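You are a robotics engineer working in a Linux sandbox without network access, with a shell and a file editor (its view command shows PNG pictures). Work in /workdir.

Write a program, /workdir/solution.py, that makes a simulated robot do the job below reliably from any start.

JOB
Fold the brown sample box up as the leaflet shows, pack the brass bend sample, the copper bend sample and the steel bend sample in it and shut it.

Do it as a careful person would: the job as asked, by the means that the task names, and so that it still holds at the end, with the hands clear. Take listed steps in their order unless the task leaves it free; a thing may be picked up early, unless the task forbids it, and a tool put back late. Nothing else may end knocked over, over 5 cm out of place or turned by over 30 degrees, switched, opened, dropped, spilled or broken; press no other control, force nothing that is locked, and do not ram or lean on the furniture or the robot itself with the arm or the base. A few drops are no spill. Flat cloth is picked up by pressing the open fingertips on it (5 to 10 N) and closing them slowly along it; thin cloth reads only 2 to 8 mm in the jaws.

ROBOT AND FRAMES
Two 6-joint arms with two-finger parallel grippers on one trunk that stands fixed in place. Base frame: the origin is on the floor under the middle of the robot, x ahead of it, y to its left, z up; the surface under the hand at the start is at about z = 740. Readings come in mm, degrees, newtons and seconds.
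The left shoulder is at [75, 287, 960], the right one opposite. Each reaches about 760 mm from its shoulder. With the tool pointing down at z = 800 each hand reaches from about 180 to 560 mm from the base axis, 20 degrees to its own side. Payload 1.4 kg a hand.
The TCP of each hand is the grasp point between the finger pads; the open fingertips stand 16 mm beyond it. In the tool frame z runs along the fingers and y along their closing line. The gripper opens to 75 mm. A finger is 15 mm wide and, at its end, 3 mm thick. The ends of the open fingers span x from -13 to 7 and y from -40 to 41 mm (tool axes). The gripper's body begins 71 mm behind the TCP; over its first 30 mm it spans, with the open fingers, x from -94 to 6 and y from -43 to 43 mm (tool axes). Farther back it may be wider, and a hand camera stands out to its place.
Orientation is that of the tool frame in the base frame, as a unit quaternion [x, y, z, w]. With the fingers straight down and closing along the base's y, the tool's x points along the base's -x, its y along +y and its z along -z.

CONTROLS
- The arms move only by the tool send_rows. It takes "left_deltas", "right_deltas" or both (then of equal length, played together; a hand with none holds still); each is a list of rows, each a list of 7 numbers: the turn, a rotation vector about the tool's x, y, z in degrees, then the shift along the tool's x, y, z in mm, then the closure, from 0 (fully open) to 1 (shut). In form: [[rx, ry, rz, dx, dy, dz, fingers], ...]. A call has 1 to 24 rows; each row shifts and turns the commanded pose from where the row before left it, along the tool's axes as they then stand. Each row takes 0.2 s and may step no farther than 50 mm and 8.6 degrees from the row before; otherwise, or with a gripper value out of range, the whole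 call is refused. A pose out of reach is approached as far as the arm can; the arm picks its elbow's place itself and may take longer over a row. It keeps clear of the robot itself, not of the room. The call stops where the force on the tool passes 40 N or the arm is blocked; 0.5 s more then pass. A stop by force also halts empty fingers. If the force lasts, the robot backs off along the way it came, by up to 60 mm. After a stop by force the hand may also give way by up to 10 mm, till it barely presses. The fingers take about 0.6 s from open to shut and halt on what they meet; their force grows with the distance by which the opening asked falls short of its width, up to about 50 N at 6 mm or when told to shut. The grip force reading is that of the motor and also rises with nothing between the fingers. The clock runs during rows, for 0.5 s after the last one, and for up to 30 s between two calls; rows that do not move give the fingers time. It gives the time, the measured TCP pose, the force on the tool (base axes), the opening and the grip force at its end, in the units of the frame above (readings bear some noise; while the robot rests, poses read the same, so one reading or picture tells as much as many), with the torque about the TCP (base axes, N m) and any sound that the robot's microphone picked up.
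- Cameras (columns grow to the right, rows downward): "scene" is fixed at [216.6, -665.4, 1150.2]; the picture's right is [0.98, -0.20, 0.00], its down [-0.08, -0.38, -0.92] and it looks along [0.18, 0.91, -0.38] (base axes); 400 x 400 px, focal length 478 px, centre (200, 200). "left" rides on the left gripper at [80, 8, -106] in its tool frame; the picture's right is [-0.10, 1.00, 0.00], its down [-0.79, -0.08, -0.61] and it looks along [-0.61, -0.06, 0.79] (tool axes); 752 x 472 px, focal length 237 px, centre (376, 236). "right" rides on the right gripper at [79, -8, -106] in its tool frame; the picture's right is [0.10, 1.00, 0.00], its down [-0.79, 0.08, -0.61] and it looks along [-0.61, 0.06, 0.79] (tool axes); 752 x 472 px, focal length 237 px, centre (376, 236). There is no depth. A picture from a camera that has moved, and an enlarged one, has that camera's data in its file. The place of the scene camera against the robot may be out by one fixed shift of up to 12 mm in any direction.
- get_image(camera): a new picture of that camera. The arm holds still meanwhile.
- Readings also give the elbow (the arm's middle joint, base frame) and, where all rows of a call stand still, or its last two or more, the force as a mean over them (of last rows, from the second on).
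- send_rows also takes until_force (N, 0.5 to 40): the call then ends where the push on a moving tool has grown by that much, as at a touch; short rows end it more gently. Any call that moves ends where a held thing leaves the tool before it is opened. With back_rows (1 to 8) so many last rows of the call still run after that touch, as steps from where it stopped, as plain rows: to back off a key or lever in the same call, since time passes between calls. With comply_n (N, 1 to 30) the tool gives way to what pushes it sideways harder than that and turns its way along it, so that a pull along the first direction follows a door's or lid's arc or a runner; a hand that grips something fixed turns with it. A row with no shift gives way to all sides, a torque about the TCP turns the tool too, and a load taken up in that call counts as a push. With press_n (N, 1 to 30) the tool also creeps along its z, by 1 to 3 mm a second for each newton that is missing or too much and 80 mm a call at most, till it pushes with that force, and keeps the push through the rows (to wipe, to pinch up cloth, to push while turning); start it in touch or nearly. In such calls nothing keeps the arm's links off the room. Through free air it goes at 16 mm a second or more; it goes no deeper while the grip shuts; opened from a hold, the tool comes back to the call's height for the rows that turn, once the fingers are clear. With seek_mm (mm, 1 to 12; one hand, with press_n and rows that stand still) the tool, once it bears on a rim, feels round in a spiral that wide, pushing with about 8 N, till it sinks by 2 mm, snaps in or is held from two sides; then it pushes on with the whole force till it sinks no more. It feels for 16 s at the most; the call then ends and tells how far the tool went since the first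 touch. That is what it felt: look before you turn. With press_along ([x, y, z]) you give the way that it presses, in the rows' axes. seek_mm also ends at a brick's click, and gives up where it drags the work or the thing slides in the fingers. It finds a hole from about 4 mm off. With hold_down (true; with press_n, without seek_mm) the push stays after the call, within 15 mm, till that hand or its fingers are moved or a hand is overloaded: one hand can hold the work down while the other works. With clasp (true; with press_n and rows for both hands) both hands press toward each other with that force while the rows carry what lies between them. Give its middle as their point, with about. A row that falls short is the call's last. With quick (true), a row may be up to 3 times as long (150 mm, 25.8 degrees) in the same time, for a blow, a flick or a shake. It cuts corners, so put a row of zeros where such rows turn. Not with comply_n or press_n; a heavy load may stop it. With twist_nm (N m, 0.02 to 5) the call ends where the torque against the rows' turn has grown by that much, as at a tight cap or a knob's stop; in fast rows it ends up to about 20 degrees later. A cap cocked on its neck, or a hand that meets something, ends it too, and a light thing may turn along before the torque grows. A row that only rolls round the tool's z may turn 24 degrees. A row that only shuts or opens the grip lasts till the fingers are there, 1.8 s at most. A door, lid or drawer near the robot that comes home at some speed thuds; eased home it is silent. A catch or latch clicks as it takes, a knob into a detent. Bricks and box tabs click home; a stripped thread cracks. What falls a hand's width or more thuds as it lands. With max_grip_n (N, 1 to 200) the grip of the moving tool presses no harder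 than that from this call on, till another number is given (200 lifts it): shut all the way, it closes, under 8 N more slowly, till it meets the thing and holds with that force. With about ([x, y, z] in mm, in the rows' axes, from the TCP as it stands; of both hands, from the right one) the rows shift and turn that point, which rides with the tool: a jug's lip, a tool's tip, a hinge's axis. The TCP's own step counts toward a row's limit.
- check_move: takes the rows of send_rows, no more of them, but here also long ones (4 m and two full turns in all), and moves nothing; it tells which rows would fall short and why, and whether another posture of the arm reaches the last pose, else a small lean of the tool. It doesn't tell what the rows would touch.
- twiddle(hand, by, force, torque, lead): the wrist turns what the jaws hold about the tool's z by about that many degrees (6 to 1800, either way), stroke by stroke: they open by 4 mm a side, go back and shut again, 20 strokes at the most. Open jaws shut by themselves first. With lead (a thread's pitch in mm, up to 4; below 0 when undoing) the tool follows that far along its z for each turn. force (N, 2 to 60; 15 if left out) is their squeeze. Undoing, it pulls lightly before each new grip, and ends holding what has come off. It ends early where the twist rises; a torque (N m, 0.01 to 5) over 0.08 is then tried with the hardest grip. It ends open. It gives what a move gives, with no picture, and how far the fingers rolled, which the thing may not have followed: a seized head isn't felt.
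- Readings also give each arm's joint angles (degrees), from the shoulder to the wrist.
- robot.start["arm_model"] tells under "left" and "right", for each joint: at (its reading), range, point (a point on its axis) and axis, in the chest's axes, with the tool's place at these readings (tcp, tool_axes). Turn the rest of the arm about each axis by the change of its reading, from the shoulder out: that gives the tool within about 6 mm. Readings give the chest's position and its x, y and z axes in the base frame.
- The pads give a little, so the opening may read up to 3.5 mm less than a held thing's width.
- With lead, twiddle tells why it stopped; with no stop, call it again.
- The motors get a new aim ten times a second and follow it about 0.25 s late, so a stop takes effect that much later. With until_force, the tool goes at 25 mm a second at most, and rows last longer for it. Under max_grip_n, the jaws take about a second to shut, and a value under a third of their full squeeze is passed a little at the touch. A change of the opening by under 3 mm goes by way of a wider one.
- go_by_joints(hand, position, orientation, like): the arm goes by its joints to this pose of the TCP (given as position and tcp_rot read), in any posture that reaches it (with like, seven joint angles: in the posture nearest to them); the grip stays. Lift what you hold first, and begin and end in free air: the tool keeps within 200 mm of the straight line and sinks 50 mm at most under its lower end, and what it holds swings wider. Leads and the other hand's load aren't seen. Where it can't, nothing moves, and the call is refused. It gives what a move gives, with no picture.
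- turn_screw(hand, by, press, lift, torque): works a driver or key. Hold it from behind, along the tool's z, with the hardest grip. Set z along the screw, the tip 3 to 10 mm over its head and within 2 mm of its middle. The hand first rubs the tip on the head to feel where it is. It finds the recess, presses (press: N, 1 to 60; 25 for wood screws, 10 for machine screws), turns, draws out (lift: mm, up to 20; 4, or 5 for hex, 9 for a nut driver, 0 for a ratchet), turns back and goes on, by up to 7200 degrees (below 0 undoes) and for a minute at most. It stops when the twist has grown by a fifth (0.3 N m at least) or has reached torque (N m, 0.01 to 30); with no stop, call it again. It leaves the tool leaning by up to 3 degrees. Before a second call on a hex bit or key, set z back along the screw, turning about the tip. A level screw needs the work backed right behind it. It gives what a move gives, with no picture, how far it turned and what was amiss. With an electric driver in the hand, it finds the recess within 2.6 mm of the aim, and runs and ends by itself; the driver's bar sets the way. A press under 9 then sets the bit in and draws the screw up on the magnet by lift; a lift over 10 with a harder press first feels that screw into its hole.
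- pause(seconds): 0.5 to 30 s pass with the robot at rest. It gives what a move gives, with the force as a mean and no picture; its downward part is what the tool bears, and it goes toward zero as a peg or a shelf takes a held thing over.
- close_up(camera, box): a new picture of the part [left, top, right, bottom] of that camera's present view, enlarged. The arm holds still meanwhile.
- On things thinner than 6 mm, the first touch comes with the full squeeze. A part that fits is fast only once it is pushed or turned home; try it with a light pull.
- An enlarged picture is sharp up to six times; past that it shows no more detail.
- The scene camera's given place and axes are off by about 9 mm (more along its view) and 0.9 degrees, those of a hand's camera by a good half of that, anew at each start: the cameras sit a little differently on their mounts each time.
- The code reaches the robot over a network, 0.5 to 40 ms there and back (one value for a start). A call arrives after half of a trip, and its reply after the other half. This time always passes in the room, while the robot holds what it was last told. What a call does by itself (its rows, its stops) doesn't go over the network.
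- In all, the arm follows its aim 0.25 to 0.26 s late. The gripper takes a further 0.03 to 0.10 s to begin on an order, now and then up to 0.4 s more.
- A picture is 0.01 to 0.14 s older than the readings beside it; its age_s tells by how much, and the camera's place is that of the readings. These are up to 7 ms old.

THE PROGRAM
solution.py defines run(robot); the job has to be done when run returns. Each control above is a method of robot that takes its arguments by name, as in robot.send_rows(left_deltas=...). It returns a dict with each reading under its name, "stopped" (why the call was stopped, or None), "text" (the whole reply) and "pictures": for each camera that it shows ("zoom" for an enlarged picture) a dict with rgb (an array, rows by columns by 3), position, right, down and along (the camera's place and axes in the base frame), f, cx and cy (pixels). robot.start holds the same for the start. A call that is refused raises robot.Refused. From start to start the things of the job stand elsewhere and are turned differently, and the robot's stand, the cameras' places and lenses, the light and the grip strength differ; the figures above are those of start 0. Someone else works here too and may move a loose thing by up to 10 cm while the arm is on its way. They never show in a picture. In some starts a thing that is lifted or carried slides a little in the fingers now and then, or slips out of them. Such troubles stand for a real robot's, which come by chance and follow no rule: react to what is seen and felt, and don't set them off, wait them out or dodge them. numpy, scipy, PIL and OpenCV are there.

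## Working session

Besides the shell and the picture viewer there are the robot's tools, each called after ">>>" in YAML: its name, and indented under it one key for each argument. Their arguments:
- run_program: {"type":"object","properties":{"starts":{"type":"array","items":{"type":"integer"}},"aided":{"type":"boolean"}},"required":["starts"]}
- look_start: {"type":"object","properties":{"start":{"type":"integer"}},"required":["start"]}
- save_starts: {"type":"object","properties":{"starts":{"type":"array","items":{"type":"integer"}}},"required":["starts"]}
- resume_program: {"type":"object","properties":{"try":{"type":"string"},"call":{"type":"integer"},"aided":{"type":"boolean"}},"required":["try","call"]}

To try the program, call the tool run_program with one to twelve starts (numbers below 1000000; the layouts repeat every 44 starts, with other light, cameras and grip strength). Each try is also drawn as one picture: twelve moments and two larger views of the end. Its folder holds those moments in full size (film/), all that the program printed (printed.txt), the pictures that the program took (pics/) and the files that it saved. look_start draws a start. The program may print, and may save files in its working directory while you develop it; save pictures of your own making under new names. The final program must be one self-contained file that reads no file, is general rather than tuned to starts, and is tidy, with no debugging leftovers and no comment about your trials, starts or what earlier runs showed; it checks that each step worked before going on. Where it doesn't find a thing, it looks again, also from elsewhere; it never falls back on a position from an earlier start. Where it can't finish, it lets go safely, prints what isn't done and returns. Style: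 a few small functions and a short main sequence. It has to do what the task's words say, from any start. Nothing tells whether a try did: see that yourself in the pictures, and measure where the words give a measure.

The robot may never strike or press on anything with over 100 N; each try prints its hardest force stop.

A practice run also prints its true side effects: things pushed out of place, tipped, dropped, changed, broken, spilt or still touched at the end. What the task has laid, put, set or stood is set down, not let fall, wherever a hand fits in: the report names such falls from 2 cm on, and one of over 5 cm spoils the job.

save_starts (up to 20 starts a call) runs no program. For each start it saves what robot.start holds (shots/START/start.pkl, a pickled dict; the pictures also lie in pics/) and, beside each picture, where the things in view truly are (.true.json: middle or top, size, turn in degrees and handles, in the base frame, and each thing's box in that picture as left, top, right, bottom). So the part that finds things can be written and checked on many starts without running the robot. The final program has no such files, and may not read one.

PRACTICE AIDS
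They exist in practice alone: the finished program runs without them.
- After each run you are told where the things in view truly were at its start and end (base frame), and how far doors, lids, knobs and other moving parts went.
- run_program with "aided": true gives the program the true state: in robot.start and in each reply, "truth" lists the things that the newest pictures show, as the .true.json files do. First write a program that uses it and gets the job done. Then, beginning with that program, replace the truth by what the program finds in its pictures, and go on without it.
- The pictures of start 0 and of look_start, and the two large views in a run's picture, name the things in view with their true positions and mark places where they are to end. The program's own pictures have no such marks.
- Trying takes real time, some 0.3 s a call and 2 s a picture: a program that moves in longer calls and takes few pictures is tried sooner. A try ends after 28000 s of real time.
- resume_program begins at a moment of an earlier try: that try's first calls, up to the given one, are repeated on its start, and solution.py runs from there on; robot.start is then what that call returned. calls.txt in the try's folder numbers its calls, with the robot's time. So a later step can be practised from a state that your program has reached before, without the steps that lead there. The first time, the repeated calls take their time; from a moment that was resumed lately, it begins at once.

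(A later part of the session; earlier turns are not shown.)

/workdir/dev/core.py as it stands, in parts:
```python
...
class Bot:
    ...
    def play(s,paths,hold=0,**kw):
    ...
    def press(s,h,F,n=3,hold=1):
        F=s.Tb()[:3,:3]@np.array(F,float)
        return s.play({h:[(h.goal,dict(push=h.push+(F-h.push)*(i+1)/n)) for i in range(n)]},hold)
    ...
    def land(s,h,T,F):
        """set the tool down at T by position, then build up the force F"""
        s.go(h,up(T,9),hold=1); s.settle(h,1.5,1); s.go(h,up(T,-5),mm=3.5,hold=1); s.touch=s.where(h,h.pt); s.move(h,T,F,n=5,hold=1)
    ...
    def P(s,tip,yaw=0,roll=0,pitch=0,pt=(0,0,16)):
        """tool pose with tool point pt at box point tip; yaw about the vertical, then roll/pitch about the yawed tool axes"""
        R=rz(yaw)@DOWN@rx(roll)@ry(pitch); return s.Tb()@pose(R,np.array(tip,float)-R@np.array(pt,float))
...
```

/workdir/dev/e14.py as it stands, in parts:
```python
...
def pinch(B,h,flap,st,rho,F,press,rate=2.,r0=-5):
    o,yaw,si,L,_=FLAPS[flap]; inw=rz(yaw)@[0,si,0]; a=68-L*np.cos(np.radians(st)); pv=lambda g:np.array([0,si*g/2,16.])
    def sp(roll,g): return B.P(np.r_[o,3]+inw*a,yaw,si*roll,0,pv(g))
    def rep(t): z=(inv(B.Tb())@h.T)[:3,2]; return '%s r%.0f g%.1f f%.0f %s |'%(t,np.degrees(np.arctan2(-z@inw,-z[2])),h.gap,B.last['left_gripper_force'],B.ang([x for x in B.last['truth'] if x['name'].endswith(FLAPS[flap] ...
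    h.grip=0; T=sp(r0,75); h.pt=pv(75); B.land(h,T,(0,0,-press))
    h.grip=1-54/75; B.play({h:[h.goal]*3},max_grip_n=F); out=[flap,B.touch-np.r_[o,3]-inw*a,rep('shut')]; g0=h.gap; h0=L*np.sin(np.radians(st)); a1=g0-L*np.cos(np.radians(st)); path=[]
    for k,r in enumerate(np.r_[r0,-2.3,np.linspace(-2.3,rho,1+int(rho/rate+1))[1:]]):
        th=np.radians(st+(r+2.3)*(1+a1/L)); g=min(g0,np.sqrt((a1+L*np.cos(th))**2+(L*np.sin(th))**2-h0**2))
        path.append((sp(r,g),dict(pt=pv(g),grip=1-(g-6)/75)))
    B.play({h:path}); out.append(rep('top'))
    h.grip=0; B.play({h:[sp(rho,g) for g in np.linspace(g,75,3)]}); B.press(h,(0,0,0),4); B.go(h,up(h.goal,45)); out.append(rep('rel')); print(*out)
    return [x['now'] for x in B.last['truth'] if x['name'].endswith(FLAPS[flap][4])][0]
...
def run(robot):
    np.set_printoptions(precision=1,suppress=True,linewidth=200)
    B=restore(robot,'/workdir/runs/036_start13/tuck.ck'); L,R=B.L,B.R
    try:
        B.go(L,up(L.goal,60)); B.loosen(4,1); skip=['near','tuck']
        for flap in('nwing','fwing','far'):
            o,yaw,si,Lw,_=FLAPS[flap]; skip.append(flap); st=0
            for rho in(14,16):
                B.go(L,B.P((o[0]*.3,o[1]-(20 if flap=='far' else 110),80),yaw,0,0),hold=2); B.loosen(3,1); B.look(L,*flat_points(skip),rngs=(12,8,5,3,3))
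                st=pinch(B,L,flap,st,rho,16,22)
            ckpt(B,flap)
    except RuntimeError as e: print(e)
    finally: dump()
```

>>> resume_program:
  try: "036_start13"
  call: 161
  aided: true

```text
start 13: the program ran to its end; ended at 280 s after 126 calls; force stops 0; side effects: none; picture: runs/038_start13/film.png
truly, at the start (base frame, mm): brown sample box middle [410.0, 108.0, 742.0], turned -9.0 degrees; brass bend sample middle [328.0, -221.0, 749.0], turned 119.0 degrees; brown sample box inside top [411.0, 110.0, 743.0], turned -9.0 degrees; copper bend sample middle [410.0, -242.0, 749.0], turned 131.0 degrees; steel bend sample middle [470.0, -155.0, 749.0], turned -16.0 degrees; brown sample box left front ear middle [289.0, 16.0, 742.0], turned to 0.0 degrees (shut 90.0, open 0.0); brown sample box left side middle [307.0, 125.0, 742.0], turned to -0.0 degrees (shut 90.0, open 0.0); brown sample box front wall middle [393.0, 0.0, 742.0], turned to 0.0 degrees (shut 90.0, open 0.0); brown sample box wall top middle [388.0, -29.0, 742.0], turned to 0.0 degrees (shut 90.0, open 0.0); brown sample box inner wall middle [383.0, -57.0, 742.0], turned to 0.0 degrees (shut 90.0, open 0.0); brown sample box left back ear middle [325.0, 233.0, 742.0], turned to -0.0 degrees (shut 90.0, open 0.0); brown sample box back wall middle [428.0, 216.0, 742.0], turned to -0.1 degrees (shut 90.0, open 0.0); brown sample box right front ear middle [496.0, -17.0, 742.0], turned to 0.0 degrees (shut 90.0, open 0.0); brown sample box right side middle [514.0, 91.0, 742.0], turned to -0.0 degrees (shut 90.0, open 0.0); brown sample box left lid wing middle [353.0, 338.0, 741.0], turned to 0.0 degrees (shut 90.0, open 0.0); brown sample box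 right back ear middle [531.0, 199.0, 742.0], turned to -0.0 degrees (shut 90.0, open 0.0)
truly, at the end (base frame, mm): brown sample box middle [381.0, 57.0, 742.0], turned -9.0 degrees; brass bend sample middle [328.0, -221.0, 749.0], turned 119.0 degrees; brown sample box inside top [381.0, 59.0, 743.0], turned -9.0 degrees; copper bend sample middle [410.0, -242.0, 749.0], turned 131.0 degrees; steel bend sample middle [472.0, -156.0, 749.0], turned -15.0 degrees; brown sample box right side middle [485.0, 41.0, 742.0], turned to 0.2 degrees (shut 90.0, open 0.0); brown sample box right back ear middle [501.0, 149.0, 742.0], turned to 0.3 degrees (shut 90.0, open 0.0); brown sample box right front ear middle [467.0, -68.0, 742.0], turned to 0.3 degrees (shut 90.0, open 0.0); brown sample box back wall middle [398.0, 166.0, 742.0], turned to -0.0 degrees (shut 90.0, open 0.0); brown sample box front wall middle [364.0, -51.0, 742.0], turned to 0.1 degrees (shut 90.0, open 0.0); leaflet middle [670.0, 133.0, 873.0], turned -94.0 degrees; brown sample box wall top middle [360.0, -80.0, 742.0], turned to -0.0 degrees (shut 90.0, open 0.0); brown sample box right lid wing middle [508.0, 257.0, 742.0], turned to 0.6 degrees (shut 90.0, open 0.0); brown sample box inner wall middle [355.0, -108.0, 742.0], turned to -0.0 degrees (shut 90.0, open 0.0); brown sample box left side middle [278.0, 73.0, 747.0], turned to 11.7 degrees (shut 90.0, open 0.0); brown sample box lid middle [414.0, 269.0, 741.0], turned to 0.0 degrees (shut 90.0, open 0.0)
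truly, parts that move: brown sample box left front ear turns from 90 (shut) to 0 (open) degrees: 0 at the start, 0 to 0.1 on the way, 0.1 at the end; brown sample box left side turns from 90 (shut) to 0 (open) degrees: -0 at the start, -0 to 11.7 on the way, 11.7 at the end; brown sample box front wall turns from 90 (shut) to 0 (open) degrees: 0 at the start, 0 to 0.1 on the way, 0.1 at the end; brown sample box wall top turns from 90 (shut) to 0 (open) degrees: 0 at the start, 0 to 0 on the way, -0 at the end; brown sample box inner wall turns from 90 (shut) to 0 (open) degrees: 0 at the start, 0 to 0 on the way, -0 at the end; brown sample box left back ear turns from 90 (shut) to 0 (open) degrees: -0 at the start, -0 to -0 on the way, 0 at the end; brown sample box back wall turns from 90 (shut) to 0 (open) degrees: -0.1 at the start, -0.1 to 0.1 on the way, -0 at the end; brown sample box right front ear turns from 90 (shut) to 0 (open) degrees: 0 at the start, 0 to 0.4 on the way, 0.3 at the end
look left 62 62 tcp innov [ 1.8  1.5 -4. ] z 1.5 box [393.   53.4  -9.1]
nwing [ 1.5 -1.3  3.2] shut r-2 g54.8 f3  | top r17 g50.0 f9 LLW=25 | rel r12 g75.0 f0 LLW=6.1 |
look left 62 62 tcp innov [ 1.8 -0.9 -3.5] z 1.9 box [394.   55.1  -8.9]
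nwing [3.4 0.8 3.2] shut r-2 g55.2 f0 LLW=6.1 | top r19 g48.2 f0 LLW=6.5 | rel r14 g75.0 f0 LLW=6.5 |
CKPT nwing call 203
look left 47 47 tcp innov [ 0.5 -0.7  4.2] z 1.2 box [392.3  55.6  -9. ]
fwing [3.7 2.3 1.8] shut r-3 g55.8 f2  | top r16 g49.5 f0  | rel r16 g75.0 f0  |
look left 48 48 tcp innov [ 2.8 -0.   5. ] z 1.6 box [388.7  55.5  -8.6]
fwing [1.5 2.1 3.2] shut r-3 g54.8 f0  | top r18 g48.5 f0  | rel r17 g74.8 f0  |
CKPT fwing call 245
look left 31 31 tcp innov [8.6 0.4 1.8] z 1.8 box [383.8  56.3  -8.8]
far [-2.7  2.7  2.9] shut r-4 g54.5 f0  | top r15 g48.0 f0 RS=1.1 | rel r14 g75.0 f0 RS=1.1 |
look left 30 30 tcp innov [4.9 6.6 1. ] z 1.2 box [380.5  54.8  -8.7]
far [-0.7  3.2  2.5] shut r-4 g53.8 f0 RS=0.8 | top r16 g46.8 f0 RS=0.8 | rel r16 g74.8 f0  |
CKPT far call 287
```

```bash
cd /workdir; python3 - <<'EOF'
s=open('/workdir/dev/e14.py').read()
s=s.replace("B.land(h,T,(0,0,-press))","B.land(h,T,(0,0,-press)); B.press(h,inw*6+[0,0,-press],2,0)").replace(",grip=1-(g-6)/75","").replace("1-54/75","1-52/75").replace("r0=-5","r0=-4").replace("rho,16,22","rho,10,22")
s=s.replace("B.play({h:[sp(rho,g) for g in np.linspace(g,75,3)]}); B.press(h,(0,0,0),4)","B.play({h:[(sp(rho,x),dict(push=h.push*(1-(k+1)/6))) for k,x in enumerate(np.r_[np.linspace(g,75,3),75,75,75])]})")
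open('/workdir/dev/e14.py','w').write(s)
EOF
sh dev/mk e14
```

```text
(no output)
```

>>> resume_program:
  try: "036_start13"
  call: 161
  aided: true

```text
start 13: the program ran to its end; ended at 287 s after 122 calls; force stops 0; side effects: none; picture: runs/039_start13/film.png
truly, at the start (base frame, mm): brown sample box middle [410.0, 108.0, 742.0], turned -9.0 degrees; brass bend sample middle [328.0, -221.0, 749.0], turned 119.0 degrees; brown sample box inside top [411.0, 110.0, 743.0], turned -9.0 degrees; copper bend sample middle [410.0, -242.0, 749.0], turned 131.0 degrees; steel bend sample middle [470.0, -155.0, 749.0], turned -16.0 degrees; brown sample box left front ear middle [289.0, 16.0, 742.0], turned to 0.0 degrees (shut 90.0, open 0.0); brown sample box left side middle [307.0, 125.0, 742.0], turned to -0.0 degrees (shut 90.0, open 0.0); brown sample box front wall middle [393.0, 0.0, 742.0], turned to 0.0 degrees (shut 90.0, open 0.0); brown sample box wall top middle [388.0, -29.0, 742.0], turned to 0.0 degrees (shut 90.0, open 0.0); brown sample box inner wall middle [383.0, -57.0, 742.0], turned to 0.0 degrees (shut 90.0, open 0.0); brown sample box left back ear middle [325.0, 233.0, 742.0], turned to -0.0 degrees (shut 90.0, open 0.0); brown sample box back wall middle [428.0, 216.0, 742.0], turned to -0.1 degrees (shut 90.0, open 0.0); brown sample box right front ear middle [496.0, -17.0, 742.0], turned to 0.0 degrees (shut 90.0, open 0.0); brown sample box right side middle [514.0, 91.0, 742.0], turned to -0.0 degrees (shut 90.0, open 0.0); brown sample box left lid wing middle [353.0, 338.0, 741.0], turned to 0.0 degrees (shut 90.0, open 0.0); brown sample box right back ear middle [531.0, 199.0, 742.0], turned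 to -0.0 degrees (shut 90.0, open 0.0)
truly, at the end (base frame, mm): brown sample box middle [304.0, 79.0, 742.0], turned -12.0 degrees; brass bend sample middle [328.0, -221.0, 749.0], turned 119.0 degrees; brown sample box inside top [304.0, 80.0, 743.0], turned -12.0 degrees; copper bend sample middle [410.0, -242.0, 749.0], turned 131.0 degrees; steel bend sample middle [472.0, -156.0, 749.0], turned -15.0 degrees; brown sample box right side middle [406.0, 57.0, 742.0], turned to -0.0 degrees (shut 90.0, open 0.0); brown sample box right back ear middle [429.0, 163.0, 742.0], turned to 0.6 degrees (shut 90.0, open 0.0); brown sample box right front ear middle [383.0, -51.0, 742.0], turned to 0.4 degrees (shut 90.0, open 0.0); brown sample box back wall middle [327.0, 186.0, 742.0], turned to -0.0 degrees (shut 90.0, open 0.0); brown sample box front wall middle [281.0, -28.0, 742.0], turned to 0.1 degrees (shut 90.0, open 0.0); brown sample box wall top middle [275.0, -57.0, 742.0], turned to -0.0 degrees (shut 90.0, open 0.0); leaflet middle [670.0, 133.0, 873.0], turned -94.0 degrees; brown sample box right lid wing middle [442.0, 271.0, 742.0], turned to 1.0 degrees (shut 90.0, open 0.0); brown sample box inner wall middle [268.0, -84.0, 742.0], turned to -0.0 degrees (shut 90.0, open 0.0); brown sample box lid middle [350.0, 288.0, 742.0], turned to 0.0 degrees (shut 90.0, open 0.0); brown sample box left side middle [202.0, 101.0, 747.0], turned to 11.6 degrees (shut 90.0, open 0.0)
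truly, parts that move: brown sample box left front ear turns from 90 (shut) to 0 (open) degrees: 0 at the start, 0 to 0.1 on the way, 0.1 at the end; brown sample box left side turns from 90 (shut) to 0 (open) degrees: -0 at the start, -0 to 11.7 on the way, 11.6 at the end; brown sample box front wall turns from 90 (shut) to 0 (open) degrees: 0 at the start, 0 to 0.1 on the way, 0.1 at the end; brown sample box wall top turns from 90 (shut) to 0 (open) degrees: 0 at the start, 0 to 0 on the way, -0 at the end; brown sample box inner wall turns from 90 (shut) to 0 (open) degrees: 0 at the start, 0 to 0 on the way, -0 at the end; brown sample box left back ear turns from 90 (shut) to 0 (open) degrees: -0 at the start, -0 to -0 on the way, 0 at the end; brown sample box back wall turns from 90 (shut) to 0 (open) degrees: -0.1 at the start, -0.1 to -0 on the way, -0 at the end; brown sample box right front ear turns from 90 (shut) to 0 (open) degrees: 0 at the start, 0 to 0.4 on the way, 0.4 at the end
look left 62 62 tcp innov [ 1.7  1.4 -3.9] z 1.3 box [392.9  53.5  -9.1]
nwing [ 1.9 -0.9  1.7] shut r-3 g56.0 f7  | top r16 g54.2 f8 LLW=26 | rel r12 g75.0 f0 LLW=7.1 |
look left 63 63 tcp innov [ 0.7 -0.3 -3.8] z 2.2 box [394.7  54.5  -9.1]
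nwing [ 2.3 -0.2  1.9] shut r-3 g58.2 f6 LLW=7.0 | top r18 g55.2 f6 LLW=37 | rel r14 g75.0 f0 LLW=13 |
CKPT nwing call 203
look left 55 55 tcp innov [-1.1 -1.   5.6] z 2.6 box [394.7  54.7  -9.4]
fwing [4.3 1.8 0.1] shut r-3 g59.0 f6  | top r7 g58.2 f6 RLW=16 | rel r16 g75.0 f0  |
look left 56 56 tcp innov [33.9 -1.  -1.5] z 10.9 box [363.6  62.  -10.7]
fwing [2.5 0.2 1.8] shut r-4 g53.5 f7  | top r9 g51.2 f0 RLW=1.0 | rel r18 g75.0 f0 RLW=1.0 |
CKPT fwing call 245
look left 13 14 tcp innov [ 4.5 27.2 -1.5] z 3.9 box [363.8  64.1 -12.7]
far [ 2.2 -1.   0.1] shut r-4 g52.8 f4  | top r8 g51.2 f0  | rel r14 g75.0 f0  |
look left 10 12 tcp innov [ 1.1  1.7 -6.9] z 2.1 box [363.4  63.  -13.9]
!! 287.3 [('stopped', 'stopped in row 11 (left hand): the arm was blocked (hand on something outside); the commanded pose is now the measured one'), ('stopped in row 11 (left hand)', 'the arm was blocked (hand on something outside); the commanded pose is now the measured one')]
stopped
```

```bash
cd /workdir
python3 - <<'EOF'
s=open('/workdir/dev/e14.py').read()
s=s.replace("B.press(h,inw*6+[0,0,-press],2,0)","B.press(h,inw*2+[2,0,-press],2,0)").replace("B.play({h:[h.goal]*3},max_grip_n=F)","B.play({h:[h.goal]*3},max_grip_n=7)").replace("B.play({h:path})","B.play({h:path},max_grip_n=F)").replace("rho,10,22","rho,11,23")
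s=s.replace("036_start13/tuck.ck","039_start13/nwing.ck").replace("skip=['near','tuck']","skip=['near','tuck','nwing']").replace("in('nwing','fwing','far')","in('fwing','far')").replace("B.P((o[0]*.3,o[1]-(20 if flap=='far' else 110),80),yaw,0,0)","B.P((20,o[1]-(60 if flap=='far' else 130),110),yaw,0,0)")
open('/workdir/dev/e14.py','w').write(s)
EOF
sh dev/mk e14
```

```text
(no output)
```

>>> resume_program:
  try: "039_start13"
  call: 203
  aided: true

```text
start 13: the program ran to its end; ended at 297 s after 86 calls; force stops 0; side effects: none; picture: runs/040_start13/film.png
truly, at the start (base frame, mm): brown sample box middle [410.0, 108.0, 742.0], turned -9.0 degrees; brass bend sample middle [328.0, -221.0, 749.0], turned 119.0 degrees; brown sample box inside top [411.0, 110.0, 743.0], turned -9.0 degrees; copper bend sample middle [410.0, -242.0, 749.0], turned 131.0 degrees; steel bend sample middle [470.0, -155.0, 749.0], turned -16.0 degrees; brown sample box left front ear middle [289.0, 16.0, 742.0], turned to 0.0 degrees (shut 90.0, open 0.0); brown sample box left side middle [307.0, 125.0, 742.0], turned to -0.0 degrees (shut 90.0, open 0.0); brown sample box front wall middle [393.0, 0.0, 742.0], turned to 0.0 degrees (shut 90.0, open 0.0); brown sample box wall top middle [388.0, -29.0, 742.0], turned to 0.0 degrees (shut 90.0, open 0.0); brown sample box inner wall middle [383.0, -57.0, 742.0], turned to 0.0 degrees (shut 90.0, open 0.0); brown sample box left back ear middle [325.0, 233.0, 742.0], turned to -0.0 degrees (shut 90.0, open 0.0); brown sample box back wall middle [428.0, 216.0, 742.0], turned to -0.1 degrees (shut 90.0, open 0.0); brown sample box right front ear middle [496.0, -17.0, 742.0], turned to 0.0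 degrees (shut 90.0, open 0.0); brown sample box right side middle [514.0, 91.0, 742.0], turned to -0.0 degrees (shut 90.0, open 0.0); brown sample box left lid wing middle [353.0, 338.0, 741.0], turned to 0.0 degrees (shut 90.0, open 0.0); brown sample box right back ear middle [531.0, 199.0, 742.0], turned to -0.0 degrees (shut 90.0, open 0.0)
truly, at the end (base frame, mm): brown sample box middle [397.0, 58.0, 741.0], turned -9.0 degrees; brass bend sample middle [328.0, -221.0, 749.0], turned 119.0 degrees; brown sample box inside top [397.0, 60.0, 743.0], turned -9.0 degrees; copper bend sample middle [410.0, -242.0, 749.0], turned 131.0 degrees; steel bend sample middle [472.0, -156.0, 749.0], turned -15.0 degrees; brown sample box right side middle [500.0, 41.0, 742.0], turned to 0.1 degrees (shut 90.0, open 0.0); brown sample box right back ear middle [517.0, 149.0, 742.0], turned to 1.3 degrees (shut 90.0, open 0.0); brown sample box right front ear middle [483.0, -67.0, 742.0], turned to 1.3 degrees (shut 90.0, open 0.0); brown sample box back wall middle [414.0, 166.0, 741.0], turned to -0.0 degrees (shut 90.0, open 0.0); brown sample box front wall middle [380.0, -51.0, 742.0], turned to 0.0 degrees (shut 90.0, open 0.0); leaflet middle [670.0, 133.0, 873.0], turned -94.0 degrees; brown sample box wall top middle [375.0, -79.0, 742.0], turned to -0.0 degrees (shut 90.0, open 0.0); brown sample box left side middle [294.0, 74.0, 747.0], turned to 11.6 degrees (shut 90.0, open 0.0); brown sample box inner wall middle [371.0, -107.0, 742.0], turned to -0.0 degrees (shut 90.0, open 0.0); brown sample box right lid wing middle [524.0, 258.0, 742.0], turned to 0.3 degrees (shut 90.0, open 0.0); brown sample box left back ear middle [311.0, 182.0, 747.0], turned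 to 0.0 degrees (shut 90.0, open 0.0)
truly, parts that move: brown sample box left front ear turns from 90 (shut) to 0 (open) degrees: 0 at the start, 0 to 0.1 on the way, 0.1 at the end; brown sample box left side turns from 90 (shut) to 0 (open) degrees: -0 at the start, -0 to 11.7 on the way, 11.6 at the end; brown sample box front wall turns from 90 (shut) to 0 (open) degrees: 0 at the start, 0 to 0.1 on the way, 0 at the end; brown sample box wall top turns from 90 (shut) to 0 (open) degrees: 0 at the start, 0 to 0 on the way, -0 at the end; brown sample box inner wall turns from 90 (shut) to 0 (open) degrees: 0 at the start, 0 to 0 on the way, -0 at the end; brown sample box left back ear turns from 90 (shut) to 0 (open) degrees: -0 at the start, -0 to -0 on the way, 0 at the end; brown sample box back wall turns from 90 (shut) to 0 (open) degrees: -0.1 at the start, -0.1 to 0.1 on the way, -0 at the end; brown sample box right front ear turns from 90 (shut) to 0 (open) degrees: 0 at the start, 0 to 1.3 on the way, 1.3 at the end
look left 77 77 tcp innov [-1.  -2.   4.4] z 1.8 box [394.7  55.2  -9.6]
fwing [5.6 1.3 0.3] shut r-3 g56.8 f5  | top r15 g52.0 f0  | rel r16 g75.0 f0  |
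look left 78 78 tcp innov [ 1.3 -1.9  3.9] z 1.2 box [392.9  55.9  -9.4]
fwing [4.6 1.8 0.6] shut r-3 g57.0 f10  | top r17 g51.0 f0  | rel r18 g75.0 f0  |
CKPT fwing call 247
look left 51 51 tcp innov [ 2.6 -1.3  8.7] z 1.1 box [390.3  56.2  -9.2]
far [-0.6  2.4  3.1] shut r-2 g52.0 f0  | top r15 g51.8 f0  | rel r14 g74.8 f0  |
look left 41 41 tcp innov [ 3.8 -0.8  1.6] z 0.9 box [388.   57.   -9.3]
far [-0.5  0.6  3.2] shut r-2 g51.8 f0  | top r17 g51.2 f0  | rel r16 g75.0 f0  |
CKPT far call 289
```

```bash
cd /workdir; ls dev runs; wc -l dev/*.py
```

```text
dev:
calprep.py
core.py
e1.py
e10.py
e11.py
e12.py
e13.py
e14.py
e2.py
e3.py
e4.py
e5.py
e6.py
e7.py
e8.py
e9.py
kin.py
lg.py
lib0.py
mk
mock.py
mont.py
reach.py
top.py
vis0.py
vis1.py

runs:
002_start0
003_start11
004_start13
005_start13
006_start1
006_start13
007_start13
008_start13
009_start13
010_start13
011_start13
012_start13
013_start13
014_start13
015_start13
016_start13
017_start18
018_start18
019_start18
020_start18
021_start18
022_start18
023_start18
024_start13
025_start13
026_start13
027_start13
028_start13
029_start13
030_start13
031_start13
032_start13
033_start13
034_start13
035_start13
036_start13
037_start13
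038_start13
039_start13
040_start13
   19 dev/calprep.py
  196 dev/core.py
   17 dev/e1.py
   15 dev/e10.py
   20 dev/e11.py
   21 dev/e12.py
   29 dev/e13.py
   34 dev/e14.py
   30 dev/e2.py
   19 dev/e3.py
   17 dev/e4.py
   20 dev/e5.py
   17 dev/e6.py
   16 dev/e7.py
   13 dev/e8.py
   17 dev/e9.py
   40 dev/kin.py
   10 dev/lg.py
   37 dev/lib0.py
   20 dev/mock.py
   17 dev/mont.py
   21 dev/reach.py
   18 dev/top.py
   51 dev/vis0.py
   13 dev/vis1.py
  727 total
```

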